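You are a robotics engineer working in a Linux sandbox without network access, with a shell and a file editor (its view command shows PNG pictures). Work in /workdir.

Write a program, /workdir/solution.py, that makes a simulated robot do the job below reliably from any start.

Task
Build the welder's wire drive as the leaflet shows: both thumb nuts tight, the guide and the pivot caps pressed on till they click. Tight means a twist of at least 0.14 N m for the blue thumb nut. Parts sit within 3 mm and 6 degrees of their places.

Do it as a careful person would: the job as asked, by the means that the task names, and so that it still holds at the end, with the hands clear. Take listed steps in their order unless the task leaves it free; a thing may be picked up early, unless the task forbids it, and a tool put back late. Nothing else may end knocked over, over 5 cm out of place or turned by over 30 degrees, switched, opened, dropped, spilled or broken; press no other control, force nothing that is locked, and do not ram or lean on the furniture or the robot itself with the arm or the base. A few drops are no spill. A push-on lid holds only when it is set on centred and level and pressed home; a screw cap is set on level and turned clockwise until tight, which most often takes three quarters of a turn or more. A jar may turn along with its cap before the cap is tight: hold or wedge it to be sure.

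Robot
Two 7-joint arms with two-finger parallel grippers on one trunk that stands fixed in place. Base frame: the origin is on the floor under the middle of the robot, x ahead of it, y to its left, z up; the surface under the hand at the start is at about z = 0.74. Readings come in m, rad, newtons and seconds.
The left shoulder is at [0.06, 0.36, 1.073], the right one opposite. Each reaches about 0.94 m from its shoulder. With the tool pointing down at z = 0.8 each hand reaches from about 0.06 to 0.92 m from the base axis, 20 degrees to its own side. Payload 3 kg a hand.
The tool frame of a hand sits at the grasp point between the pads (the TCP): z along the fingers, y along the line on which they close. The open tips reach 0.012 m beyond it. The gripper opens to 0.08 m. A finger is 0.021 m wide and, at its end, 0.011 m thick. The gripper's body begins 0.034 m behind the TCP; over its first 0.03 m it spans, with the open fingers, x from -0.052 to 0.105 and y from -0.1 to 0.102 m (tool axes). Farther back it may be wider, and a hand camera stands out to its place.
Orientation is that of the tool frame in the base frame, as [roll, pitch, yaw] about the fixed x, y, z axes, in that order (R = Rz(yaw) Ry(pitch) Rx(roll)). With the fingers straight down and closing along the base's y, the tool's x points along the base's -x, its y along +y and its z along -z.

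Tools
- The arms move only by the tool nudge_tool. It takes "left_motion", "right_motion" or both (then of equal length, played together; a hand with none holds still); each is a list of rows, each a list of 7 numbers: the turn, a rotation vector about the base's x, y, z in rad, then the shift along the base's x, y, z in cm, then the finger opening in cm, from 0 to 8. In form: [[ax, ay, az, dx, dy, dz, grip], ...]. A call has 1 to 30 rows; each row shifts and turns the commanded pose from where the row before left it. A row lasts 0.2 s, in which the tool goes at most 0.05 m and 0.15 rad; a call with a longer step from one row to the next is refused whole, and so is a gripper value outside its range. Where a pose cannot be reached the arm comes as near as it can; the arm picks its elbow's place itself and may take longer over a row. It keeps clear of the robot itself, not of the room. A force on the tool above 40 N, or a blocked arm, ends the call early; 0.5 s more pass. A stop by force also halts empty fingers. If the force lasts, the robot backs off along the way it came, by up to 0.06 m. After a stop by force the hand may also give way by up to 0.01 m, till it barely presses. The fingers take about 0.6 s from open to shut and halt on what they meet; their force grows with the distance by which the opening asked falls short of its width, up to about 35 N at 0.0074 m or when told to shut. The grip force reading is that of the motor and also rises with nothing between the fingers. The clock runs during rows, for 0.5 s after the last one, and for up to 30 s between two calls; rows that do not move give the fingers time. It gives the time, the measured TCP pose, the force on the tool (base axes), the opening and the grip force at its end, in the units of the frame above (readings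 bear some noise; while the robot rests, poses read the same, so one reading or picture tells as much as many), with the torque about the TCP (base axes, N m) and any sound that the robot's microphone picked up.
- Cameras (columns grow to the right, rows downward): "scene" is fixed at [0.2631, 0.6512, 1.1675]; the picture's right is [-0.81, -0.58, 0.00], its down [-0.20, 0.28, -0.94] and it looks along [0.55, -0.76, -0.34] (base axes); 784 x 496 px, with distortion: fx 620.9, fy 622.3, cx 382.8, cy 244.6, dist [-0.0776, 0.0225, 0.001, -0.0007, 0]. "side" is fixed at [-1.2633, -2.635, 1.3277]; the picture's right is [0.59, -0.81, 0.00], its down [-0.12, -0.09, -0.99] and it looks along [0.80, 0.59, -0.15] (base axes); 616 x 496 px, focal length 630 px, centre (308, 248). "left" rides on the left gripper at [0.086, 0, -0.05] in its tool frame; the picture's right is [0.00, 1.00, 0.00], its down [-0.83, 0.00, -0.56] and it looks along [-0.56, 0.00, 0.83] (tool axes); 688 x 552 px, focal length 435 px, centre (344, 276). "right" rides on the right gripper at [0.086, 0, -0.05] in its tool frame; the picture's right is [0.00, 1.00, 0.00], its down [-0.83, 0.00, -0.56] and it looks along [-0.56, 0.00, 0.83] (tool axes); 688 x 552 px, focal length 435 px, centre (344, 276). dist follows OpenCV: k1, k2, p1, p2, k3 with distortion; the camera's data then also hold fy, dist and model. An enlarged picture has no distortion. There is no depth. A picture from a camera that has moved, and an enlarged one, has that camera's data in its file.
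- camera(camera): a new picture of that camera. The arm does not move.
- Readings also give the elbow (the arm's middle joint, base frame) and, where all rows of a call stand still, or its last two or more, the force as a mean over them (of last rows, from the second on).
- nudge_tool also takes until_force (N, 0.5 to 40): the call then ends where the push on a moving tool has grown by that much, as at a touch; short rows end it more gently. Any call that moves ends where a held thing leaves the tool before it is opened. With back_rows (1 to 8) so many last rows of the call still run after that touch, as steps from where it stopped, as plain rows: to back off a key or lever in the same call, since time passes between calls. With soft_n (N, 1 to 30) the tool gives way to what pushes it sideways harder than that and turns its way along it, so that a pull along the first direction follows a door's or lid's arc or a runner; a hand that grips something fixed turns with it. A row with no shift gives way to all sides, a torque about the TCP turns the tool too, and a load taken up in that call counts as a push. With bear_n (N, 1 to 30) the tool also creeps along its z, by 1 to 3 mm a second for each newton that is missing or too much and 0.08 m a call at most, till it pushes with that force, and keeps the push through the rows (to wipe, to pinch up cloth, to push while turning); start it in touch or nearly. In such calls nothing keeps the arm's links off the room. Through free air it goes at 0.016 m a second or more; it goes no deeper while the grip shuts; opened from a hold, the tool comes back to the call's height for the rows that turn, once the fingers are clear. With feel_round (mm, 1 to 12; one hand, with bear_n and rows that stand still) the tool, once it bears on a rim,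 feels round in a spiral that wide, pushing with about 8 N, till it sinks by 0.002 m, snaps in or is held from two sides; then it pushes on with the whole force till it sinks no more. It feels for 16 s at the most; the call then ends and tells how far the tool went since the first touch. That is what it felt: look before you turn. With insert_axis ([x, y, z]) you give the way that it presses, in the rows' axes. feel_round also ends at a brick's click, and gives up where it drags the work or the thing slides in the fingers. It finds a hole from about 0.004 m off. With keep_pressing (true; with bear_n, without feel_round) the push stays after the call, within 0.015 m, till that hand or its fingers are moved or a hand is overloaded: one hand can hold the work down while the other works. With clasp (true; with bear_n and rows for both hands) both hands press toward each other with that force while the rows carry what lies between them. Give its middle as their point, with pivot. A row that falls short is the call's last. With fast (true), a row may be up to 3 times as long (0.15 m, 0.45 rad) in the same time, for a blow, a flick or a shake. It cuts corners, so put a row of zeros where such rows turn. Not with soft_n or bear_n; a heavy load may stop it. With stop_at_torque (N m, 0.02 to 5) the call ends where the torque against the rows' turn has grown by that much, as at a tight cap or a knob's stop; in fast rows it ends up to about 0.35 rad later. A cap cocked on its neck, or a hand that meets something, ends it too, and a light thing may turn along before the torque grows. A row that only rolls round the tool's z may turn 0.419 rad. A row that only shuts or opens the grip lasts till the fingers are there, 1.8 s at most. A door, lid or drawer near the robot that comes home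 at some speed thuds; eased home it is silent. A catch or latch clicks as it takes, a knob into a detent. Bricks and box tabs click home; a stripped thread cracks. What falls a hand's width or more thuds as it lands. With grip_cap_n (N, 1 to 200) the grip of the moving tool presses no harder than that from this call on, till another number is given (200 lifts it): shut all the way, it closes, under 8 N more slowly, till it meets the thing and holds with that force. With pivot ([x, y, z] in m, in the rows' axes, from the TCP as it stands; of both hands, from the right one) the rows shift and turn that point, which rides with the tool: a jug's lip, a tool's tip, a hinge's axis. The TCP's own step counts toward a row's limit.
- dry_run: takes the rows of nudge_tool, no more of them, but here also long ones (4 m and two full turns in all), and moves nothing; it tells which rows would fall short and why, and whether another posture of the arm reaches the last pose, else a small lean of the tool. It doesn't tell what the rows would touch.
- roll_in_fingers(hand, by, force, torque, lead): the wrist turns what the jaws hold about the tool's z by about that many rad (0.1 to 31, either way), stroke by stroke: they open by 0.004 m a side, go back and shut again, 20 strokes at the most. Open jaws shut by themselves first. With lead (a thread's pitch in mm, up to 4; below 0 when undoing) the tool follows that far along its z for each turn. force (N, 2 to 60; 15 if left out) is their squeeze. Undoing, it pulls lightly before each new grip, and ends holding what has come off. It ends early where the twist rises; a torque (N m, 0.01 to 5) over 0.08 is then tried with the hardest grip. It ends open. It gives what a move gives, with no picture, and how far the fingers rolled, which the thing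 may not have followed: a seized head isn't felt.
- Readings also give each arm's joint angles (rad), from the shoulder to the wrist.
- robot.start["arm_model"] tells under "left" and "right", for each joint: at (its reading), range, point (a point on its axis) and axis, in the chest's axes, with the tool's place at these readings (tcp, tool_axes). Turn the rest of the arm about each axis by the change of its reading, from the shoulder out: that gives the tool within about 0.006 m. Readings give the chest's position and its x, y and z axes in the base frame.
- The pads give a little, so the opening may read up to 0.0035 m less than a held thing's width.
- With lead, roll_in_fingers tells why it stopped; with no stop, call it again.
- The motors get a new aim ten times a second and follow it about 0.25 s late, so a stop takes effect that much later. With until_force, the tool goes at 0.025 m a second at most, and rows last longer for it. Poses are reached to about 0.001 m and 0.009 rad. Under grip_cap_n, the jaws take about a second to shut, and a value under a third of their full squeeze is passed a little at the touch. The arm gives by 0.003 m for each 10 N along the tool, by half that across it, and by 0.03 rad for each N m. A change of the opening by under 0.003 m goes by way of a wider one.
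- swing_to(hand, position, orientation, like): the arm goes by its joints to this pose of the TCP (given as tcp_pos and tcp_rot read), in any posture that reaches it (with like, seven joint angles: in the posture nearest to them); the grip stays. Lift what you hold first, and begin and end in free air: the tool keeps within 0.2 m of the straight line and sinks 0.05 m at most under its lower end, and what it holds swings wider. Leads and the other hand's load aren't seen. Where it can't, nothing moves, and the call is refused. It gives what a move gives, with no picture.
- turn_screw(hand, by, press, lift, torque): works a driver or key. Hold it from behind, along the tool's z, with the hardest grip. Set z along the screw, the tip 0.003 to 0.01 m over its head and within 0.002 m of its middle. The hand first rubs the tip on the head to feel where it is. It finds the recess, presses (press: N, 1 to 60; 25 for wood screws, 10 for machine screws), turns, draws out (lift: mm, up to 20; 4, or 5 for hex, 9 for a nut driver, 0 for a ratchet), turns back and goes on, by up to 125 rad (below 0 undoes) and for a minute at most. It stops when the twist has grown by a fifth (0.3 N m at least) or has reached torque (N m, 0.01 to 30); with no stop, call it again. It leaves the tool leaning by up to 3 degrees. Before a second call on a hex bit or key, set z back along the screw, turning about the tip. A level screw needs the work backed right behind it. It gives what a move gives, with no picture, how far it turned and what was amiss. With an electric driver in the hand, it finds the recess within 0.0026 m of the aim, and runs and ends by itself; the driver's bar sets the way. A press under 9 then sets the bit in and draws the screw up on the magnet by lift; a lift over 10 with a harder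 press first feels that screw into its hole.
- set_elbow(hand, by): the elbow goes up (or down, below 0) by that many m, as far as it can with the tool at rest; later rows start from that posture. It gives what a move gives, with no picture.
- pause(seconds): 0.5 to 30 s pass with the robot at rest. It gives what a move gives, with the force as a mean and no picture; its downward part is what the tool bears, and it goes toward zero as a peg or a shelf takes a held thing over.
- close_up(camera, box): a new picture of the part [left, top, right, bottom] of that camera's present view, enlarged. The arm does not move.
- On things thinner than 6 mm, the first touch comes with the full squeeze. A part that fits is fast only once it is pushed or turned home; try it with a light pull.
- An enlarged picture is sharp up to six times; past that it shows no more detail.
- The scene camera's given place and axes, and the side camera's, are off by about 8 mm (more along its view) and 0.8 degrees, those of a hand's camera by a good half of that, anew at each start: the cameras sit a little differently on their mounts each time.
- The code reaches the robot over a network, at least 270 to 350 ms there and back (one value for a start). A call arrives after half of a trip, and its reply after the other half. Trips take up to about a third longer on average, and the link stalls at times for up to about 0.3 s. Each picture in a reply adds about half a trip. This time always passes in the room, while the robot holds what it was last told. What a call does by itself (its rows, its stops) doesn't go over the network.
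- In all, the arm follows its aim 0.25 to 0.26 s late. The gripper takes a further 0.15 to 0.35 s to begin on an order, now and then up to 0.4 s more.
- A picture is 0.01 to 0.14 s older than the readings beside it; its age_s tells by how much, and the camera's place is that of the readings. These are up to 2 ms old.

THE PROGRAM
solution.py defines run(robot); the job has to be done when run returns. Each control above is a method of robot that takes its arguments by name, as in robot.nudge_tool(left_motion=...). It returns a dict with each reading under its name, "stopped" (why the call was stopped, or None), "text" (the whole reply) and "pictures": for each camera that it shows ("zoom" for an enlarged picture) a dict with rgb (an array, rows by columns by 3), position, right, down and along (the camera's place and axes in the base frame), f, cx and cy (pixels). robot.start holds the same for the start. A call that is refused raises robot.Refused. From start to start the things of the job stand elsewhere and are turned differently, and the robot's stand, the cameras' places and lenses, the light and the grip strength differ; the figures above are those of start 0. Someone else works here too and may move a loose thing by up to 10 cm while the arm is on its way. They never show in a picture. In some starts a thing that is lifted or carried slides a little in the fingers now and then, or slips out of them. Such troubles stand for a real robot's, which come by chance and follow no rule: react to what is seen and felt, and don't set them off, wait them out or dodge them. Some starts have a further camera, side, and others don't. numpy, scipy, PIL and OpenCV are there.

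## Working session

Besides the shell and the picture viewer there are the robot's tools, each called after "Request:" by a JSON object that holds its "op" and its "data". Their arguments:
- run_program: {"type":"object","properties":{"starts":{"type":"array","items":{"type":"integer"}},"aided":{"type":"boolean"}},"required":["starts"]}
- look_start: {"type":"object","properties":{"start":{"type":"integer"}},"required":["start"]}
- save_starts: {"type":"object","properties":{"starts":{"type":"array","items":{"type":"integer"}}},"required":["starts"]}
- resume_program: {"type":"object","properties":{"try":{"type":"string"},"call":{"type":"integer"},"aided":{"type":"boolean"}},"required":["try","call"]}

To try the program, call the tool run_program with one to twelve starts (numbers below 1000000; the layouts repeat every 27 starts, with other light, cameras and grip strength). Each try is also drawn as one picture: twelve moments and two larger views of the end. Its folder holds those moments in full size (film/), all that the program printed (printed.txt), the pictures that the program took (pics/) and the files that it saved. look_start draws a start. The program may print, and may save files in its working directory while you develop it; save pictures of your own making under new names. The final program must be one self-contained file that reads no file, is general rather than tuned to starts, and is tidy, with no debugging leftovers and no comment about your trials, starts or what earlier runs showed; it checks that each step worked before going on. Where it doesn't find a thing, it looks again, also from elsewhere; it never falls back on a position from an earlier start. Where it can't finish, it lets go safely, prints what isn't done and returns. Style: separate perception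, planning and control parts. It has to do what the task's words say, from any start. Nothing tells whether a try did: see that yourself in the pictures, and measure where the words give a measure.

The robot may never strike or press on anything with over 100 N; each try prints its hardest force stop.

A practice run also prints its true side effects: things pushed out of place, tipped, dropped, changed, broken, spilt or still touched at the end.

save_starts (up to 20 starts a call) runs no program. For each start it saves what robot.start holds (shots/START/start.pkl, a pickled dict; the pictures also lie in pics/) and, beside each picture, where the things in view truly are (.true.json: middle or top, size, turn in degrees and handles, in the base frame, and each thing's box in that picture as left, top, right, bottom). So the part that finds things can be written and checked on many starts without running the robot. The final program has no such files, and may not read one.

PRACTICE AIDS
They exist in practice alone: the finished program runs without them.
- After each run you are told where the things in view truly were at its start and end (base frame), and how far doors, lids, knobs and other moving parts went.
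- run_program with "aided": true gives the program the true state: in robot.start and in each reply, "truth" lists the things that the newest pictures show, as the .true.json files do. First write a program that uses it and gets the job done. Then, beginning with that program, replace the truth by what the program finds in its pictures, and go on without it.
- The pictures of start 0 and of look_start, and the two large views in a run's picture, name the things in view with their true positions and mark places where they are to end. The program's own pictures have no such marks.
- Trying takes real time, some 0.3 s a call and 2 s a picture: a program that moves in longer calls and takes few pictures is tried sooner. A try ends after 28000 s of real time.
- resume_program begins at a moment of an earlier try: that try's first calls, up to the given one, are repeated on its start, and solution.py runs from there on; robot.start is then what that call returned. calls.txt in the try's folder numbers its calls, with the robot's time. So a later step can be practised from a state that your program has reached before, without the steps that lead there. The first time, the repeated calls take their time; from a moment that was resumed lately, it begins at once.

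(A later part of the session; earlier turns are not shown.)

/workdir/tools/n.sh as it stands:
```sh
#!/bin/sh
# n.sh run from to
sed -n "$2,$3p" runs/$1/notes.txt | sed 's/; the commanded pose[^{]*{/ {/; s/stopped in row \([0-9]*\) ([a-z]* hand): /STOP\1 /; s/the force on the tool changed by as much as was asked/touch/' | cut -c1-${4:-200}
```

```bash
cd /workdir && n=$(grep -n "^torque" runs/013_start113/notes.txt | head -1 | cut -d: -f1); tools/n.sh 013_start113 $((n-16)) $((n+6)) 230;  n=$(grep -n "^torque" runs/013_start108/notes.txt | head -1 | cut -d: -f1); tools/n.sh 013_start108 $((n-4)) $((n+4)) 230; n=$(grep -n "PLAN pinion" runs/013_start108/notes.txt | head -1 | cut -d: -f1); tools/n.sh 013_start108 $((n+18)) $((n+40)) 200; grep -A4 "PLAN gear left cost.*lean 0" runs/013_start108/notes.txt | head -8 | cut -c1-200;  grep -B6 "has moved" runs/013_start108/notes.txt | grep -v play | cut -c1-200
```

```text
play l t412.6 p[669.8 271.4 837.8] y96 F[-2.7, -0.6, -0.3] M[-0.02, 0.08, 0.0] o24.7 g20.4  {} [0.44 0.03 0.27]
play l t417.2 p[669.2 270.9 836.9] y-199 F[-5.2, -0.4, 1.8] M[-0.03, 0.03, 0.02] o24.7 g21.2  {'stop_at_torque': 0.15, 'bear_n': 3} [-0.29 -0.48  0.11]
turned 1470.83 1.83 off [ 0.77 -0.1 ]
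play l t419.4 p[669.2 270.9 836.9] y-199 F[0.5, -0.2, -0.6] M[0.02, 0.01, 0.0] o34.6 g0.0  {} [0. 0. 0.]
play l t426.4 p[670.  271.  836.1] y29 F[0.2, 0.7, -0.9] M[-0.02, -0.01, -0.02] o34.6 g0.0  {} [ 1.29  0.13 -0.68]
play l t429.2 p[670.2 271.4 837.3] y97 F[1.0, 0.3, 0.0] M[0.03, 0.01, 0.0] o34.6 g0.0  {} [1.25 0.5  0.76]
play l t430.7 p[669.6 271.3 837.5] y97 F[-2.6, -0.4, -0.3] M[0.02, 0.09, 0.03] o24.8 g21.4  {} [0.27 0.25 0.73]
play l t435.2 p[669.  270.9 836.3] y-199 F[-5.7, -0.3, 0.9] M[-0.02, 0.0, -0.01] o24.8 g21.2  {'stop_at_torque': 0.15, 'bear_n': 3} [-0.41 -0.22  0.13]
turned 1767.12 0.71 off [0.44 0.05]
play l t437.2 p[669.  270.9 836.3] y-199 F[0.6, -0.3, 0.1] M[0.02, -0.02, -0.02] o34.5 g0.0  {} [0. 0. 0.]
play l t444.2 p[670.5 272.1 836.1] y29 F[0.1, -1.0, 0.1] M[0.0, -0.03, 0.03] o34.5 g0.0  {} [1.89 1.28 0.09]
play l t446.9 p[670.  271.2 836.4] y97 F[1.0, 0.1, 0.1] M[-0.01, 0.03, -0.02] o34.5 g0.1  {} [0.94 0.02 0.45]
play l t448.4 p[669.6 271.1 836.4] y97 F[-1.5, -1.5, 0.3] M[-0.02, 0.01, -0.03] o24.7 g21.0  {} [ 0.26 -0.09  0.31]
play l t451.3 p[670.2 270.5 836. ] y-33 F[0.1, -1.0, -0.2] M[0.01, 0.0, 0.01] o24.4 g20.6 STOP10 the torque grew by the amount asked {'stop_at_torque': 0.15, 'bear_n': 3} [ 0.78 -0.66  0.64]
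turned 1897.48 0.69 off [ 1.71 -0.29]
play l t453.6 p[670.2 270.4 836. ] y-37 F[0.2, 0.2, -1.1] M[0.0, 0.0, -0.03] o24.4 g21.0 STOP4 the torque grew by the amount asked {'stop_at_torque': 0.22} [ 0.   -0.1   0.03]
torque -0.03
play l t455.0 p[670.2 270.4 836. ] y-38 F[0.8, 0.1, 0.1] M[0.04, 0.0, -0.15] o24.4 g20.3 STOP3 the torque grew by the amount asked {'stop_at_torque': 0.22} [0.   0.   0.03]
torque -0.15
play l t456.5 p[670.2 270.5 836. ] y-37 F[0.2, 0.1, 0.4] M[-0.01, 0.0, -0.01] o35.4 g0.1  {} [0.  0.1 0. ]
play l t458.4 p[669.7 270.8 881.7] y-37 F[0.0, -0.6, -0.3] M[-0.01, 0.01, 0.01] o35.4 g0.0  {} [-0.5   0.3  -0.12]
pic 59 left
seat score 0.64
play l t512.4 p[740.7 149.9 836.5] y88 F[-4.5, 1.6, 1.0] M[0.03, 0.08, 0.01] o24.6 g30.1  {} [ 0.    1.23 -0.44]
play l t515.0 p[741.7 147.8 836.1] y-44 F[1.9, 0.1, -0.3] M[-0.05, -0.01, 0.02] o24.8 g30.5 STOP10 the torque grew by the amount asked {'stop_at_torque': 0.15, 'bear_n': 3} [ 1.   -1.24  0.11]
turned 1898.04 0.69 off [ 2.16 -1.11]
play l t517.5 p[741.6 147.8 836.1] y-48 F[0.3, 0.1, 0.1] M[0.01, 0.0, -0.06] o24.8 g30.3 STOP5 the torque grew by the amount asked {'stop_at_torque': 0.22} [-0.1   0.    0.03]
torque -0.06
play l t518.9 p[741.6 147.7 836.1] y-49 F[0.1, -0.1, 0.4] M[0.02, 0.02, -0.07] o24.8 g30.4 STOP3 the torque grew by the amount asked {'stop_at_torque': 0.22} [ 0.   -0.1   0.03]
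torque -0.07
play l t520.2 p[741.6 147.8 836.1] y-49 F[0.2, -0.2, 1.0] M[0.02, 0.04, 0.05] o35.7 g0.0  {} [0.  0.1 0. ]
play l t522.0 p[742.5 148.  881.2] y-49 F[-0.4, -0.2, 0.5] M[0.0, -0.01, 0.0] o35.7 g0.2  {} [ 0.9  0.2 -0.5]
play l t217.9 p[776.7 133.1 828.4] y-30 F[-0.3, 0.3, -0.9] M[-0.01, 0.01, 0.03] o17.0 g29.5 STOP14 touch {'until_force': 6} [ 0.85 -0.46 19.52]
height 16.52 off [ 0.85 -0.46]
play l t224.0 p[775.9 133.1 820.3] y-30 F[0.0, -0.8, 0.0] M[0.01, -0.01, -0.02] o17.0 g30.6 the left tool went since the first touch: [-0.0004, -0.0001, -0.0016] STOP5 it sank and bears again, or is h
height 8.42 off [ 0.05 -0.46]
play l t225.4 p[776.  133.2 820.1] y-30 F[0.9, 0.2, 0.0] M[-0.03, -0.06, 0.02] o17.0 g30.2 STOP3 touch {'until_force': 6} [ 0.1   0.1  11.22]
pic 35 left
slide -0.75 0.00 0.61
height 8.81 off [ 0.35 -0.17]
play l t227.8 p[776.5 133.4 824.6] y-30 F[-0.2, -0.5, -1.7] M[-0.03, -0.03, 0.02] o17.0 g30.1  {'until_force': 15} [ 0.3  0.  -0.3]
play l t229.5 p[776.1 133.4 818.5] y-22 F[1.7, 1.1, 0.5] M[0.01, -0.09, 0.03] o17.0 g30.4 STOP5 touch {'until_force': 6} [ 0.23  0.34 10.41]
height 7.41 off [ 0.27 -0.12]
play l t230.7 p[776.2 133.3 822.6] y-22 F[1.6, 1.5, -2.7] M[0.05, -0.01, 0.0] o17.0 g30.3  {'until_force': 15} [ 0.1 -0.1 -0.9]
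play l t233.1 p[775.9 133.6 812.4] y-14 F[0.8, 0.4, -1.3] M[0.02, -0.04, 0.04] o17.0 g29.7 STOP8 touch {'until_force': 6} [0.04 0.6  4.31]
height 1.31 off [0.09 0.13]
play l t234.5 p[775.6 132.2 812.5] y-14 F[-0.2, -0.7, -0.7] M[0.03, 0.02, -0.02] o26.5 g0.0  {} [-0.3 -1.4  0.1]
play l t236.4 p[774.1 132.5 882.7] y-14 F[0.4, -0.2, 0.6] M[-0.01, -0.01, -0.03] o26.5 g0.0  {} [-1.5   0.3   1.05]
pic 36 left
seat score 0.72
SEEN pinion -1.60
PLAN guide right cost 0.0 w15 askew 0 seat False lean 0 yaw 19->30 at [803. -88. 788.] to [738.  -4. 760.]
play l t240.9 p[481.  407.2 983.8] y0 F[0.5, -0.2, 0.3] M[0.02, 0.01, -0.04] o26.5 g0.0  {} [ 1.04 -2.84  0.77]
play r t244.8 p[803.5 -88.5 882.4] y19 F[-0.2, 0.1, 0.8] M[0.02, 0.0, 0.01] o23.8 g0.1  {} [ 0.92 -0.77  0.71]
pic 37 right
PLAN gear left cost 0.4 w48 askew 0 seat True lean 0 yaw 30->30 at [654. -16. 754.] to [798. 164. 786.]
play r t161.3 p[ 479.9 -410.5  983.3] y1 F[0.0, -0.1, -0.6] M[0.0, -0.03, 0.0] o56.4 g0.0  {} [-0.07 -0.55  0.28]
play l t165.1 p[654.7 -15.3 879.4] y30 F[0.0, -1.0, -1.2] M[0.0, 0.02, -0.02] o56.4 g0.0  {} [ 0.37  0.79 -2.26]
pic 22 left
locate gear 0.45 [0.8 0.8 0. ]
--
PLAN gear left cost 0.4 w48 askew 0 seat True lean 0 yaw 30->30 at [655. -15. 754.] to [798. 164. 786.]
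play l t167.1 p[654.9 -15.1 881.2] y30 F[0.6, 0.4, 0.8] M[-0.01, -0.03, -0.02] o56.4 g0.1  {} [-0.42  0.18 -0.47]
PLAN gear left cost 0.4 w48 askew 0 seat True lean 0 yaw 30->30 at [654. -16. 754.] to [798. 164. 786.]
pic 22 left
locate gear 0.45 [0.8 0.8 0. ]
SETBACK the black roll gear has moved
--
PLAN nut left cost 0.4 w26 askew 0 seat True lean 0 yaw 20->20 at [737.  -3. 781.] to [799. 164. 814.]
pic 73 left
locate nut 0.70 [1.6 0.8 0. ]
SETBACK the blue thumb nut has moved
--
PLAN arm left cost 0.8 w20 askew 0 seat True lean 0 yaw -0->15 at [678.  21. 764.] to [833. 208. 802.]
pic 95 left
locate arm 0.83 [4.  0.8 0. ]
SETBACK the red pressure arm has moved
```

```bash
cd /workdir && wc -l src/*.py tools/dev.py && cat src/a_model.py
```

```text
  275 src/a_model.py
  433 src/b_perception.py
  195 src/c_plan.py
  147 src/d_control.py
  392 src/e_job.py
   38 tools/dev.py
 1480 total
"""Builds the welder's wire drive with a two-armed robot.

The file has five parts: the model (sizes of the robot and of the parts), perception,
planning, control, and the job that ties them together. Lengths are in metres.
"""
import re
from dataclasses import dataclass, field, replace
from itertools import chain, combinations, permutations, product

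import cv2
import numpy as np
from scipy.ndimage import gaussian_filter1d, map_coordinates
from scipy.optimize import least_squares
from scipy.spatial.transform import Rotation

# ======================================================================================
# Model
# ======================================================================================

MM = 0.001
DEG = np.pi / 180
UP = np.array([0.0, 0.0, 1.0])

# The robot. Tool axes: z along the fingers, y along the closing line, x toward the camera.
SHOULDER = {"left": np.array([0.06, 0.36, 1.073]), "right": np.array([0.06, -0.36, 1.073])}
YAW_RANGE = {"left": (-3.648, 2.077), "right": (-2.077, 3.648)}  # from the arm's bearing
ARM_LENGTH, WRIST_OFFSET, WRIST_TO_TCP = 0.719, 0.088, 0.207
TOOL_DOWN = np.diag([-1.0, 1.0, -1.0])
CAMERA_AT = np.array([0.086, 0.0, -0.0504])
CAMERA_ALONG = np.array([-0.5623, 0.0, 0.827])
TIP = 12 * MM
FINGER_HALF_WIDTH = 10.5 * MM
FULL_OPEN = 80 * MM
JAW_PLAY = 4.5 * MM

TABLE_Z = 0.74
BOARD_HEIGHT, BOARD_HALF = 20 * MM, 125 * MM
PLATE_HEIGHT, PLATE_HALF = 46 * MM, np.array([102, 66]) * MM

# The plate's frame: origin in the middle of its top face, x along its length, y to the motor.
SCREWS = np.array([[-90, -54, 1], [90, -54, 1], [90, 54, 1], [-90, 54, 1]]) * MM
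SCREW_RADIUS = 3.5 * MM
THREAD_PITCH = 1 * MM


def rot_z(angle):
    c, s = np.cos(angle), np.sin(angle)
    return np.array([[c, -s, 0.0], [s, c, 0.0], [0.0, 0.0, 1.0]])


def rot_y(angle):
    c, s = np.cos(angle), np.sin(angle)
    return np.array([[c, 0.0, s], [0.0, 1.0, 0.0], [-s, 0.0, c]])


def wrap(angle, period=2 * np.pi):
    return (angle + period / 2) % period - period / 2


def norm(vector):
    return np.linalg.norm(vector, axis=-1)


def millimetres(*rows):
    return tuple(tuple(value * MM for value in row) for row in rows)


@dataclass
class Pose:
    """Place and turn about the vertical of a thing that stands upright."""
    pos: np.ndarray
    yaw: float = 0.0

    def place(self, local):
        return self.pos + np.asarray(local) @ rot_z(self.yaw).T

    def local(self, points):
        return (np.asarray(points) - self.pos) @ rot_z(self.yaw)

    def raised(self, height):
        return replace(self, pos=self.pos + height * UP)


@dataclass
class ToolPose(Pose):
    """Pose of a hand. At yaw 0 its camera is on the robot's side; a positive lean
    swings the fingertips away from the camera, about the closing line."""
    lean: float = 0.0

    @property
    def axes(self):
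        return rot_z(self.yaw) @ rot_y(-self.lean) @ TOOL_DOWN

    def shifted(self, shift):
        return replace(self, pos=self.pos + shift)

    def at_least(self, z):
        return self.raised(max(0.0, z - self.pos[2]))

    def blend(self, other, share):
        return ToolPose(self.pos + share * (other.pos - self.pos),
                        self.yaw + share * (other.yaw - self.yaw),
                        self.lean + share * (other.lean - self.lean))


@dataclass(frozen=True)
class Grip:
    """A way to hold a part: the jaws' width, the height of the fingertips over its foot,
    the middle between the pads on its x axis, and the closing line's angle to its y axis
    (None: any). Jaws on `flat` faces square the part up, so they may come down `askew`."""
    width: float
    tips: float
    offset: float = 0.0
    angle: float | None = None
    flat: bool = False
    askew: float = 0.0

    @property
    def opening(self):
        span = (self.width + 2 * FINGER_HALF_WIDTH * abs(np.sin(self.askew))) / np.cos(self.askew)
        return min(span + 2 * JAW_PLAY, FULL_OPEN)


@dataclass(frozen=True)
class Kind:
    """A kind of part. Its frame has the origin at the foot of its bore. `bulk` lists upright
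    cylinders (x, y, radius, top) that cover it; `period` is the turn after which it looks
    the same (0: it is round)."""
    name: str
    height: float
    bulk: tuple
    grips: tuple
    period: float = 0.0


GEAR = Kind("black roll gear", 16 * MM, millimetres((0, 0, 24, 10), (0, 0, 10, 16)),
            (Grip(47.5 * MM, 2.5 * MM), Grip(20 * MM, 11.5 * MM)))
PINION = Kind("brass pinion", 21 * MM, millimetres((0, 0, 18, 10), (0, 0, 9, 21)), (Grip(18 * MM, 12.5 * MM),))
GUIDE = Kind("white wire guide", 28 * MM, millimetres((0, 0, 10.5, 28)),
             (Grip(15 * MM, 16 * MM, 0, 0.0, True), Grip(12 * MM, 21.5 * MM, 0, 90 * DEG, True)), np.pi)
ROLL = Kind("silver feed roll", 12 * MM, millimetres((0, 0, 18, 12)), (Grip(36 * MM, 2 * MM),))
NUT = Kind("blue thumb nut", 20 * MM, millimetres((0, 0, 13, 20)), (Grip(26 * MM, 9 * MM),))
ARM = Kind("red pressure arm", 24 * MM,
           millimetres((0, 0, 10, 24), (15, 0, 9, 24), (25, 0, 9, 24), (35, 0, 9, 24), (45, 0, 8, 26), (45, 0, 13, 12)),
           (Grip(20 * MM, 12 * MM, 0, 0.0), Grip(63 * MM, 13.5 * MM, 21.5 * MM, 90 * DEG),
            *(Grip(15 * MM, 13.5 * MM, 33 * MM, 0.0, True, askew * DEG) for askew in (0, -15, 15, -30, 30))), 2 * np.pi)
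CAP = Kind("yellow pivot cap", 14 * MM, millimetres((0, 0, 9, 14)), (Grip(18 * MM, 3 * MM),))


@dataclass(frozen=True)
class Seat:
    """Where a part belongs in the plate's frame, and the height of the pin that it goes on."""
    kind: Kind
    x: float
    y: float
    z: float
    pin_top: float
    yaw: float = 0.0

    def on(self, plate):
        return Pose(plate.place([self.x, self.y, self.z]), plate.yaw + self.yaw)

    def __str__(self):
        return f"{self.kind.name} at ({self.x / MM:.0f}, {self.y / MM:.0f}) mm on the plate"


def seat_of(kind, x, y, z, pin_top, yaw=0.0):
    return Seat(kind, x * MM, y * MM, z * MM, pin_top * MM, yaw * DEG)


# The leaflet's steps, in their order. An arm is aimed midway between its roll and its stop pin.
SEATS = (
    seat_of(GEAR, -30, -8, 0, 34), seat_of(GEAR, 30, -8, 0, 34),
    seat_of(PINION, 0, -32, 0, 18),
    seat_of(GUIDE, 0, 11, 6, 15),
    seat_of(ROLL, -30, -8, 16, 34), seat_of(ROLL, 30, -8, 16, 34),
    seat_of(NUT, -30, -8, 28, 34), seat_of(NUT, 30, -8, 28, 34),
    seat_of(ARM, -75, 24.5, 16, 49, 0.8), seat_of(ARM, 75, 24.5, 16, 49, 179.2),
    seat_of(CAP, -75, 24.5, 40, 49), seat_of(CAP, 75, 24.5, 40, 49),
)

# What stands on the bare plate, and the plate itself with its motor, as (x, y, radius, top).
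PLATE_PINS = millimetres((-30, -8, 5, 34), (30, -8, 5, 34), (0, -32, 4, 18), (-75, 24.5, 4, 49), (75, 24.5, 4, 49),
                         (-50, 36.5, 3, 38), (50, 36.5, 3, 38))
PLATE_BOSSES = millimetres((-75, 24.5, 10, 16), (75, 24.5, 10, 16))
PLATE_BULK = PLATE_PINS + PLATE_BOSSES + millimetres(
    (0, 11, 8, 15), (40, 80, 24, -4), (40, 102, 26, -4),
    *((sign * x, *rest) for sign in (-1, 1) for x, *rest in ((94, 4, 4.5, 28), (94, 12, 4.5, 28), (89, 8, 2.5, 24.5))),
    *((x, y, 24, 0) for x in np.linspace(-85, 85, 7) for y in np.linspace(-48, 48, 4)))
BOARD_BULK = millimetres(*((x, y, 21, 0) for x in np.linspace(-110, 110, 9) for y in np.linspace(-110, 110, 9)
                           if max(abs(x), abs(y)) == 110), (0, 0, 120, 0))


def placed_bulk(bulk, pose):
    """Cylinders of a thing as rows of (x, y, top, radius) in the base frame."""
    bulk = np.array(bulk)
    return np.column_stack([pose.place(bulk[:, [0, 1, 3]]), bulk[:, 2]])


def gap_between(one, other):
    """The least level gap between two sets of placed cylinders."""
    return (norm(one[:, None, :2] - other[:, :2]) - one[:, None, 3] - other[:, 3]).min(initial=1.0)


@dataclass(eq=False)
class Part:
    kind: Kind
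    pose: Pose

    @property
    def bulk(self):
        return placed_bulk(self.kind.bulk, self.pose)


@dataclass
class Hold:
    """How a part sits in a hand: its pose in the hand's level frame, and the hand's pose when it took it."""
    kind: Kind
    grip: Grip
    within: Pose
    taken_at: ToolPose

    @classmethod
    def of(cls, part, grip, tool):
        """The hold that comes about when the jaws close on a standing part and centre it."""
        middle = tool.local(part.pose.place([grip.offset, 0, 0])) * [1, 0, 1]
        yaw = part.pose.yaw - tool.yaw
        if grip.flat:
            yaw -= wrap(yaw + grip.angle, np.pi)
        return cls(part.kind, grip, Pose(middle - grip.offset * rot_z(yaw)[:, 0], yaw), tool)

    def part_at(self, tool):
        return Pose(tool.place(self.within.pos), tool.yaw + self.within.yaw)

    def tool_at(self, pose, yaw):
        """The hand's pose that brings the part there, at a yaw near this one."""
        if self.kind.period:
            yaw += wrap(pose.yaw - self.within.yaw - yaw, self.kind.period)
        return ToolPose(pose.pos - rot_z(yaw) @ self.within.pos, yaw, self.taken_at.lean)


@dataclass
class Bench:
    """What is known of the things on the table."""
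    plate: Pose
    board: Pose | None = None
    loose: list = field(default_factory=list)
    fitted: list = field(default_factory=list)

    @property
    def table_z(self):
        return self.plate.pos[2] - PLATE_HEIGHT

    def corners(self):
        signs = np.array([[1, 1, 0], [1, -1, 0], [-1, -1, 0], [-1, 1, 0]])
        return np.concatenate([self.plate.place(signs * np.r_[PLATE_HALF, 0]), self.board.place(signs * BOARD_HALF)])

    def on_surface(self, points):
        """The points, set down on the plate, the board or the table."""
        on_plate = (np.abs(self.plate.local(points)[..., :2]) < PLATE_HALF).all(axis=-1)
        on_board = (np.abs(self.board.local(points)[..., :2]) < BOARD_HALF).all(axis=-1)
        z = np.select([on_plate, on_board], [self.plate.pos[2], self.board.pos[2]], self.table_z)
        return np.concatenate([points[..., :2], z[..., None]], axis=-1)

    def obstacles(self, but=None):
        fitted = [placed_bulk(seat.kind.bulk, seat.on(self.plate)) for seat in self.fitted]
        loose = [part.bulk for part in self.loose if part is not but]
        return np.concatenate([placed_bulk(PLATE_BULK, self.plate), placed_bulk(BOARD_BULK, self.board), *fitted, *loose])

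    def missing(self):
        """The kinds of the parts that are neither fitted nor known to stand somewhere."""
        kinds = [seat.kind for seat in SEATS if seat not in self.fitted]
        for part in self.loose:
            kinds.remove(part.kind)
        return kinds
```

```bash
cd /workdir && cat src/b_perception.py
```

```text
# ======================================================================================
# Perception
# ======================================================================================

class View:
    """A picture of a hand camera. `mount` corrects the camera's given place (three shifts
    and three turns in its own axes). Pixel (0, 0) is the middle of the first pixel."""

    def __init__(self, picture, mount=np.zeros(6)):
        self.picture = picture
        self.rgb = picture["rgb"]
        self.f = picture["f"]
        self.centre = np.array([picture["cx"], picture["cy"]]) - 0.5
        u, _, vt = np.linalg.svd(np.column_stack([picture["right"], picture["down"], picture["along"]]))
        self.origin = np.asarray(picture["position"]) + u @ vt @ mount[:3]
        self.axes = u @ vt @ cv2.Rodrigues(mount[3:])[0]
        self.derived = {}

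    def scale(self, point):
        """Pixels to the metre at this point."""
        return self.f / max((point - self.origin) @ self.axes[:, 2], 0.03)

    def project(self, points):
        q = (np.asarray(points) - self.origin) @ self.axes
        return self.centre + self.f * q[..., :2] / np.maximum(q[..., 2:], 1e-3)

    def to_level(self, pixels, z):
        q = (np.asarray(pixels, float) - self.centre) / self.f
        rays = np.concatenate([q, np.ones_like(q[..., :1])], axis=-1) @ self.axes.T
        return self.origin + rays * (z - self.origin[2]) / np.minimum(rays[..., 2:], -1e-3)

    def inside(self, pixels, margin=0):
        height, width = self.rgb.shape[:2]
        u, v = pixels[..., 0], pixels[..., 1]
        return (u >= margin) & (u <= width - 1 - margin) & (v >= margin) & (v <= height - 1 - margin)

    def remembered(self, make, *settings):
        """The image that `make` derives from this picture; it is made only once."""
        if (make, settings) not in self.derived:
            self.derived[make, settings] = make(self.rgb, *settings)
        return self.derived[make, settings]

    def edges(self, point):
        """The picture's edge field, at a blur that suits things near this point."""
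        return self.remembered(edge_field, max(1.0, round(2 * 0.6 * MM * self.scale(point)) / 2))


def pick(image, pixels):
    """The values of an image at the pixels nearest to these."""
    u, v = (np.clip(np.rint(pixels[..., k]).astype(int), 0, image.shape[1 - k] - 1) for k in range(2))
    return image[v, u]


def tones(rgb, blur):
    """The picture with its dark tones spread out, blurred by so many pixels."""
    return cv2.GaussianBlur(np.sqrt(rgb.astype(np.float32) + 6), (0, 0), blur)


def edge_field(rgb, blur):
    """For each pixel a complex number: the edge's strength (under 1) at twice its normal's angle."""
    image = tones(rgb, blur)
    du, dv = (cv2.Sobel(image, cv2.CV_32F, *order) * blur / 8 for order in ((1, 0), (0, 1)))
    doubled = (du ** 2 - dv ** 2).sum(axis=2) + 2j * (du * dv).sum(axis=2)
    strength = np.sqrt(np.abs(doubled))
    return doubled / np.maximum(strength, 1e-6) / (strength + 0.3)


def colour_mask(rgb, bounds):
    """Where (red over green, blue over green, brightness) lie within the bounds."""
    red, green, blue = cv2.split(cv2.GaussianBlur(rgb, (0, 0), 0.8).astype(np.float32) + 2)
    return cv2.inRange(cv2.merge([red / green, blue / green, (red + green + blue) / 3 - 2]), *bounds) // 255


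# ---- outlines and their fit to a picture ---------------------------------------------

def ring(radius, z, x=0.0, y=0.0, span=(0, 360)):
    """Rows of (point, tangent) along a level circle, from sizes in mm."""
    count = int(np.clip(3 * radius, 20, 44) * (span[1] - span[0]) / 360)
    angle = (span[0] + (span[1] - span[0]) * (np.arange(count) + 0.5) / count) * DEG
    out = np.column_stack([np.cos(angle), np.sin(angle), 0 * angle])
    return np.stack([(radius * out + [x, y, z]) * MM, np.cross(UP, out)], axis=1)


def stroke(start, end, count=9):
    start, end = np.array(start, float), np.array(end, float)
    points = start + np.linspace(0.12, 0.88, count)[:, None] * (end - start)
    return np.stack([points * MM, np.tile((end - start) / norm(end - start), (count, 1))], axis=1)


def box_rim(half_x, half_y, z):
    corners = np.array([[half_x, -half_y, z], [half_x, half_y, z], [-half_x, half_y, z], [-half_x, -half_y, z]])
    return np.concatenate([stroke(corners[k], corners[(k + 1) % 4]) for k in range(4)])


def project_outline(view, outline, pos, axes):
    """Pixels and unit normals of an outline that has this place and these axes, and which are in view."""
    points = outline[:, 0] @ axes.T + np.asarray(pos)[..., None, :]
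    pixels = view.project(points)
    along = view.project(points + 0.2 * MM * outline[:, 1] @ axes.T) - pixels
    normals = along[..., ::-1] * [1, -1] / np.maximum(norm(along), 1e-9)[..., None]
    return pixels, normals, view.inside(pixels, 2)


def outline_score(view, edges, outline, places, axes):
    """From 0 (no edges along the outline) toward 1, for each of the places."""
    pixels, normals, seen = project_outline(view, outline, places, axes)
    match = (pick(edges, pixels) * (normals[..., 0] - 1j * normals[..., 1]) ** 2).real
    return (match * seen).sum(axis=-1) / np.maximum(seen.sum(axis=-1), 0.4 * len(outline))


def nearest_edges(image, pixels, normals, reach):
    """For each pixel, the offset along its normal of a strong edge close by, and a weight."""
    offsets = np.linspace(-2.5 * reach, 2.5 * reach, 41)
    step = offsets[1] - offsets[0]
    where = np.moveaxis(pixels[:, None] + offsets[:, None] * normals[:, None], -1, 0)[::-1]
    profile = np.stack([map_coordinates(image[..., k], where, order=1, mode="nearest") for k in range(3)], axis=-1)
    slope = norm(gaussian_filter1d(profile, max(0.7 / step, 0.8), axis=1, order=1, mode="nearest")) / step
    peak = (slope[:, 1:-1] >= slope[:, :-2]) & (slope[:, 1:-1] > slope[:, 2:])
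    merit = np.sqrt(slope[:, 1:-1]) * np.exp(-0.5 * (offsets[1:-1] / reach) ** 2) * peak
    best = merit.argmax(axis=1) + 1
    before, at, after = (slope[np.arange(len(pixels)), best + k] for k in (-1, 0, 1))
    refined = offsets[best] + 0.5 * step * (before - after) / np.minimum(before - 2 * at + after, -1e-9)
    found = merit.max(axis=1) > 0
    return np.where(found, refined, 0), found * at / (at + 0.15)


def polish(view, outline, placement, start, spread):
    """Fits the numbers that `placement` turns into (place, axes), so that the outline lies on
    the picture's edges; they are expected within `spread` of zero."""
    x, spread = np.array(start, float), np.array(spread)
    scale = view.scale(placement(x)[0])
    tight = max(0.2 * MM * scale, 0.5)
    for reach in (1.0 * MM, 0.6 * MM, 0.4 * MM):
        pixels, normals, seen = project_outline(view, outline, *placement(x))
        if seen.sum() < 10:
            break
        pixels, normals, used = pixels[seen], normals[seen], outline[seen, 0]
        offsets, weights = nearest_edges(view.remembered(tones, 0.8), pixels, normals, max(reach * scale, 1.0))

        def residuals(x):
            pos, axes = placement(x)
            gaps = ((view.project(pos + used @ axes.T) - pixels) * normals).sum(axis=1) - offsets
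            return np.r_[weights * np.arcsinh(gaps / tight), x / spread]

        x = least_squares(residuals, x, x_scale=spread, ftol=1e-4).x
    return x


def calibrate(sightings, points_of, start):
    """Fits a camera's mount and the numbers that `points_of` turns into points, to several
    (picture, {point's index: pixel}). Gives both, and the typical residual in pixels."""
    def residuals(x):
        points = points_of(x[6:])
        errors = [View(picture, x[:6]).project(points[list(pixels)]) - np.array(list(pixels.values()))
                  for picture, pixels in sightings if pixels]
        return np.r_[np.concatenate(errors).ravel(), 0.1 * x[:3] / (6 * MM), 0.1 * x[3:6] / (0.5 * DEG)]

    fit = least_squares(residuals, np.r_[np.zeros(6), start], x_scale=MM, loss="soft_l1", f_scale=0.3, ftol=1e-6)
    return fit.x[:6], fit.x[6:], 1.5 * np.median(np.abs(fit.fun[:-6]))


# ---- the parts -----------------------------------------------------------------------

@dataclass(frozen=True)
class Look:
    """How a kind of part shows: the least score that counts as a match, the bounds of its
    colour, points on its top that have this colour, and its edges."""
    least: float
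    colour: tuple
    face: np.ndarray
    outline: np.ndarray


def look_of(least, colour, face, *edges):
    return Look(least, colour, np.array(face, float) * MM, np.concatenate(edges))


def cross(radius, z):
    return [(radius, 0, z), (-radius, 0, z), (0, radius, z), (0, -radius, z)]


BLACK = ((0.7, 0.75, 0), (1.35, 1.5, 125))
RED = ((1.7, 0.5, 20), (9, 2, 255))
BRASS = ((0.95, 0.1, 40), (1.7, 0.82, 255))
PALE = ((0.8, 0.84, 70), (1.2, 1.25, 255))
BLUE = ((0.3, 1.2, 30), (1.0, 3, 255))
YELLOW = ((1.0, 0.05, 50), (1.6, 0.5, 255))
WOOD = ((1.07, 0.5, 45), (1.5, 0.85, 255))
LOOKS = {
    GEAR: look_of(0.28, BLACK, cross(7.7, 16) + cross(15, 10), ring(19.3, 10), ring(9.8, 16), ring(5.3, 16)),
    PINION: look_of(0.38, BRASS, cross(6.6, 21), ring(13.3, 10), ring(8.9, 21), ring(4.3, 21)),
    GUIDE: look_of(0.52, PALE, cross(3.5, 28) + [(0, 0, 28)], box_rim(5.8, 7.3, 27.6)),
    ROLL: look_of(0.45, PALE, cross(12, 12), ring(17.7, 12), ring(5.6, 12)),
    NUT: look_of(0.4, BLUE, cross(9, 20) + [(0, 0, 20)], ring(12.5, 19.3)),
    ARM: look_of(0.45, RED, [(34, 0, 23), (15, 0, 23)] + cross(8.2, 24),
                 ring(9.8, 24, span=(50, 310)), ring(4.2, 24), ring(3.8, 26, 45), ring(7.4, 23, 45, span=(-90, 90)),
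                 stroke((7, 7.4, 23), (47, 7.4, 23)), stroke((7, -7.4, 23), (47, -7.4, 23))),
    CAP: look_of(0.5, YELLOW, cross(5.5, 14) + [(0, 0, 14)], ring(8.8, 12.9)),
}


def grid_round(centre, radius, step):
    ticks = np.arange(-radius, radius + step, step)
    offsets = np.stack(np.meshgrid(ticks, ticks, [0.0]), axis=-1).reshape(-1, 3)
    return centre + offsets[norm(offsets) <= radius]


def search(view, kind, places, count=1, yaws=None):
    """The best poses of a kind of part among these places of its foot, with their scores."""
    look = LOOKS[kind]
    places = places[view.inside(view.project(places + kind.height * UP))]
    if not len(places):
        return []
    middle = places.mean(axis=0)
    mask, edges, scale = view.remembered(colour_mask, look.colour), view.edges(middle), view.scale(middle)
    busy = cv2.blur(np.float32(np.abs(edges) > 0.35), (int(26 * MM * scale),) * 2) > 0.01
    tinted = cv2.blur(np.float32(mask), (int(18 * MM * scale),) * 2) > 0.2
    places = places[pick(busy & tinted, view.project(places + kind.height * UP))]
    if yaws is None:
        yaws = np.arange(0, max(kind.period, 1e-3), 2 * MM / norm(look.outline[:, 0, :2]).max())
    rows = []
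    for yaw in yaws:
        kept, axes = places, rot_z(yaw)
        for point in look.face @ axes.T:
            pixels = view.project(kept + point)
            kept = kept[(pick(mask, pixels) > 0) | ~view.inside(pixels)]
        kept = kept[outline_score(view, edges, look.outline[::5], kept, axes) > 0.3 * look.least]
        rows.append(np.c_[kept, np.full(len(kept), yaw), outline_score(view, edges, look.outline, kept, axes)])
    rows, found = np.concatenate(rows), []
    while len(rows) and len(found) < count:
        best = rows[rows[:, 4].argmax()]
        found.append((Pose(best[:3], best[3]), best[4]))
        rows = rows[norm(rows[:, :2] - best[:2]) > 17 * MM]
    return found


def refine(view, kind, pose):
    """The pose of a standing part, fitted to the picture's edges."""
    def placement(x):
        return pose.pos + [x[0], x[1], 0], rot_z(pose.yaw + x[2] * (kind.period > 0))

    x = polish(view, LOOKS[kind].outline, placement, np.zeros(3), [3 * MM, 3 * MM, 5 * DEG])
    return Pose(placement(x)[0], pose.yaw + x[2])


def locate(view, kind, near, radius, turn=12 * DEG, strictness=1.0):
    """The pose of a part that stands within this radius and turn of a pose, or None."""
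    yaws = near.yaw + np.arange(-turn, turn + DEG, 3 * DEG) if kind.period else None
    for pose, score in search(view, kind, grid_round(near.pos, radius, 0.8 * MM), yaws=yaws):
        note("locate", kind, score, (pose.pos - near.pos) / MM)
        if score > strictness * LOOKS[kind].least:
            return refine(view, kind, pose)
    return None


def find_parts(view, places, wanted, taken=()):
    """The parts of the wanted kinds that stand at these places, clear of the parts already taken."""
    seen = [(score - LOOKS[kind].least, Part(kind, pose))
            for kind in dict.fromkeys(wanted) for pose, score in search(view, kind, places, 5)]
    parts = []
    for margin, part in sorted(seen, key=lambda pair: -pair[0]):
        room = wanted.count(part.kind) > sum(other.kind is part.kind for other in parts)
        if margin > 0 and room and all(gap_between(part.bulk, other.bulk) > -6 * MM for other in [*parts, *taken]):
            parts.append(Part(part.kind, refine(view, part.kind, part.pose)))
    return parts


def calibrate_on_parts(pictures, parts):
    """A camera's mount from several pictures of the same parts, and the residual in pixels."""
    mount, tops = np.zeros(6), np.array([part.pose.raised(part.kind.height).pos for part in parts])
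    for radius in (16 * MM, 5 * MM):
        sightings = []
        for picture in pictures:
            view, pixels = View(picture, mount), {}
            for k, (part, top) in enumerate(zip(parts, tops)):
                pose = locate(view, part.kind, Pose(top - part.kind.height * UP, part.pose.yaw), radius, 3 * DEG)
                if pose:
                    pixels[k] = view.project(pose.raised(part.kind.height).pos)
            sightings.append((picture, pixels))
        note("sightings", [len(pixels) for _, pixels in sightings])
        if sum(len(pixels) >= 3 for _, pixels in sightings) < 3:
            return mount, np.inf
        mount, x, residual = calibrate(sightings, lambda x: np.c_[x.reshape(-1, 2), tops[:, 2]], tops[:, :2].ravel())
        tops[:, :2] = x.reshape(-1, 2)
    return mount, residual


def points_on(view, part, pixels):
    """Where the pixels' rays first meet the part; NaN for those that miss it."""
    points, bulk = np.full((len(pixels), 3), np.nan), part.bulk
    for z in np.arange(part.pose.pos[2], bulk[:, 2].max() + 0.5 * MM, 0.5 * MM):
        at = view.to_level(pixels, z)
        hit = ((norm(at[:, None, :2] - bulk[:, :2]) < bulk[:, 3] + 0.7 * MM) & (z < bulk[:, 2] + 0.5 * MM)).any(axis=1)
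        points[hit] = at[hit]
    return points


def slide_in_hand(hold, before, tool, after):
    """How far a held part has sunk and pitched between two pictures, and how well its edges
    match then (1 at best). `tool` is the hand's pose in the first picture."""
    part = Part(hold.kind, hold.part_at(tool))
    edges = before.edges(part.pose.pos)
    pixels = np.argwhere(edges[::2, ::4].real < -0.15)[:, ::-1] * [4, 2]
    points = tool.local(points_on(before, part, pixels))
    between_pads = np.abs(points[:, 1]) < hold.grip.width / 2 - 2 * MM
    points, edges = points[between_pads], pick(edges, pixels[between_pads])
    later = after.edges(after.origin + after.axes @ before.axes.T @ (part.pose.pos - before.origin))
    sinks, results = np.arange(-3, 12, 0.25) * MM, []
    for pitch in np.arange(-12, 13, 2) * DEG:
        moved = tool.place(points @ rot_y(pitch).T - sinks[:, None, None] * UP)
        seen = after.project(after.origin + (moved - before.origin) @ before.axes @ after.axes.T)
        match = (pick(later, seen) * edges.conj()).real.sum(axis=1) / max((np.abs(edges) ** 2).sum(), 1.0)
        results.append((match.max() - 0.005 * abs(pitch) / DEG, sinks[match.argmax()], pitch))
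    match, sunk, pitch = max(results)
    return sunk, pitch, match


def height_over_seat(view, seat, plate):
    """How far a part on its pin stands over its seat, or None if it doesn't show there."""
    target, look = seat.on(plate), LOOKS[seat.kind]
    across = np.cross(UP, target.pos - view.origin)
    heights = np.arange(-4 * MM, seat.pin_top - seat.z + 4 * MM, 0.4 * MM)
    places = (target.pos + heights[:, None, None] * UP
              + np.linspace(-2 * MM, 2 * MM, 9)[:, None] * across / norm(across)).reshape(-1, 3)
    best, height = 0.6 * look.least, None
    for yaw in target.yaw + np.arange(-5, 6) * DEG * bool(seat.kind.period):
        face = view.project(places[:, None] + look.face @ rot_z(yaw).T)
        tinted = pick(view.remembered(colour_mask, look.colour), face).mean(axis=1) > 0.45
        scores = tinted * outline_score(view, view.edges(target.pos), look.outline, places, rot_z(yaw))
        if scores.max() > best:
            best, height = scores.max(), places[scores.argmax(), 2] - target.pos[2]
    note("seat score", best)
    return height


# ---- the board -----------------------------------------------------------------------

def find_board(view, z):
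    """The pose of the parts board's top as far as it shows, and whether all of it does."""
    wood = cv2.morphologyEx(view.remembered(colour_mask, WOOD), cv2.MORPH_OPEN, np.ones((5, 5), np.uint8))
    contours, _ = cv2.findContours(wood, cv2.RETR_EXTERNAL, cv2.CHAIN_APPROX_SIMPLE)
    for contour in sorted(contours, key=cv2.contourArea, reverse=True):
        middle, sides, angle = cv2.minAreaRect(np.float32(view.to_level(contour[:, 0], z)[:, :2]))
        if min(sides) > 0.5 * BOARD_HALF and max(sides) < 2.5 * BOARD_HALF:
            return Pose(np.r_[middle, z], angle * DEG), np.allclose(sides, 2 * BOARD_HALF, atol=18 * MM)
    return None, False


# ---- the plate -----------------------------------------------------------------------

def find_screw_heads(view, z):
    """Pixels of the dark round spots that have the size of a screw head at this height."""
    grey = cv2.GaussianBlur(view.rgb.astype(np.float32).mean(axis=2), (0, 0), 0.7)
    reach = int(np.clip(5 * view.f * SCREW_RADIUS / (view.origin[2] - z), 15, 151)) | 1
    ground = cv2.morphologyEx(grey, cv2.MORPH_CLOSE, np.ones((reach, reach), np.uint8))
    count, labels, stats, _ = cv2.connectedComponentsWithStats(np.uint8(grey < 0.55 * ground))
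    heads = []
    for k in range(1, count):
        left, top, width, height, area = stats[k]
        if area < 12 or not view.inside(np.array([[left, top], [left + width, top + height]]), 5).all():
            continue
        window, corner = np.s_[top - 5:top + height + 5, left - 5:left + width + 5], np.array([left, top]) - 5
        core, patch = np.uint8(labels[window] == k), grey[window]
        spot = view.to_level(np.argwhere(core)[:, ::-1] + corner, z)[:, :2]
        radii = 2 * np.sqrt(np.maximum(np.linalg.eigvalsh(np.cov(spot.T)), 0)) / SCREW_RADIUS
        near = cv2.dilate(core, np.ones((5, 5), np.uint8))
        rim = cv2.dilate(core, np.ones((7, 7), np.uint8)) > near
        dark, light = np.percentile(patch[core > 0], 30), np.median(patch[rim])
        if radii[0] < 0.72 or radii[1] > 1.45 or dark > 0.5 * light or np.percentile(patch[rim], 5) < 0.65 * light:
            continue
        weight = np.clip(((light - patch) / (light - dark) - 0.25) / 0.5, 0, 1) * near
        rows, columns = np.indices(patch.shape)
        heads.append(np.array([(weight * columns).sum(), (weight * rows).sum()]) / weight.sum() + corner)
    return np.array(heads).reshape(-1, 2)


def fit_flat(local, seen):
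    """The upright pose that best lays the local points on the seen ones."""
    a, b = local - local.mean(axis=0), seen - seen.mean(axis=0)
    yaw = np.arctan2((a[:, 0] * b[:, 1] - a[:, 1] * b[:, 0]).sum(), (a[:, :2] * b[:, :2]).sum())
    return Pose(seen.mean(axis=0) - rot_z(yaw) @ local.mean(axis=0), yaw)


def plate_score(view, plate, fitted):
    """How well the plate's pins and the parts on them show at this pose."""
    eye = plate.local(view.origin) / MM
    pieces = [ring(radius, top, x, y) for x, y, radius, top in np.array(PLATE_BOSSES) / MM]
    for x, y, radius, top in np.array(PLATE_PINS) / MM:
        side = np.cross(UP, eye - [x, y, 0])
        side *= radius / max(norm(side), 1e-6)
        pieces += [stroke([x, y, 0.4 * top] + way, [x, y, 0.9 * top] + way, 5) for way in (side, -side)]
    for seat in {(seat.x, seat.y): seat for seat in fitted}.values():
        pieces.append(LOOKS[seat.kind].outline @ rot_z(seat.yaw).T + [[seat.x, seat.y, seat.z], [0, 0, 0]])
    return outline_score(view, view.edges(plate.pos), np.concatenate(pieces), plate.pos, rot_z(plate.yaw))


def plate_poses(view, z, tolerance):
    """The poses of the plate that lay two or more of its screws on dark spots, each with {screw's index: pixel}."""
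    pixels = find_screw_heads(view, z + SCREWS[0, 2])
    spots = view.to_level(pixels, z + SCREWS[0, 2])
    for i, j in combinations(range(len(spots)), 2):
        for a, b in permutations(range(len(SCREWS)), 2):
            if abs(norm(SCREWS[a] - SCREWS[b]) - norm(spots[i] - spots[j])) < tolerance:
                gaps = norm(fit_flat(SCREWS[[a, b]], spots[[i, j]]).place(SCREWS)[:, None] - spots)
                found = np.flatnonzero(gaps.min(axis=1) < 1.5 * tolerance)
                which = gaps[found].argmin(axis=1)
                yield fit_flat(SCREWS[found], spots[which]), dict(zip(found, pixels[which]))


def plate_shift(one, other):
    return norm(one.place(SCREWS) - other.place(SCREWS)).max()


def find_plate(view, z, fitted, tolerance, near=None):
    """The plate's pose and the pixels of its screws, or (None, {}). A pose close to the one
    that it is known to be `near` needs no further proof."""
    best, result = 0.15, (None, {})
    for pose, screws in plate_poses(view, z, tolerance):
        if near and plate_shift(pose, near) < 4 * tolerance:
            score = len(screws)
        else:
            score = plate_score(view, pose, fitted) * (1 + 0.3 * (len(screws) - 2))
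        if score > best:
            best, result = score, (pose, screws)
    note("plate score", best, list(map(int, result[1])))
    return result


def calibrate_on_plate(sightings, plate):
    mount, x, residual = calibrate(sightings, lambda x: Pose(x[:3], x[3]).place(SCREWS), np.r_[plate.pos, plate.yaw])
    return mount, Pose(x[:3], x[3]), residual
```

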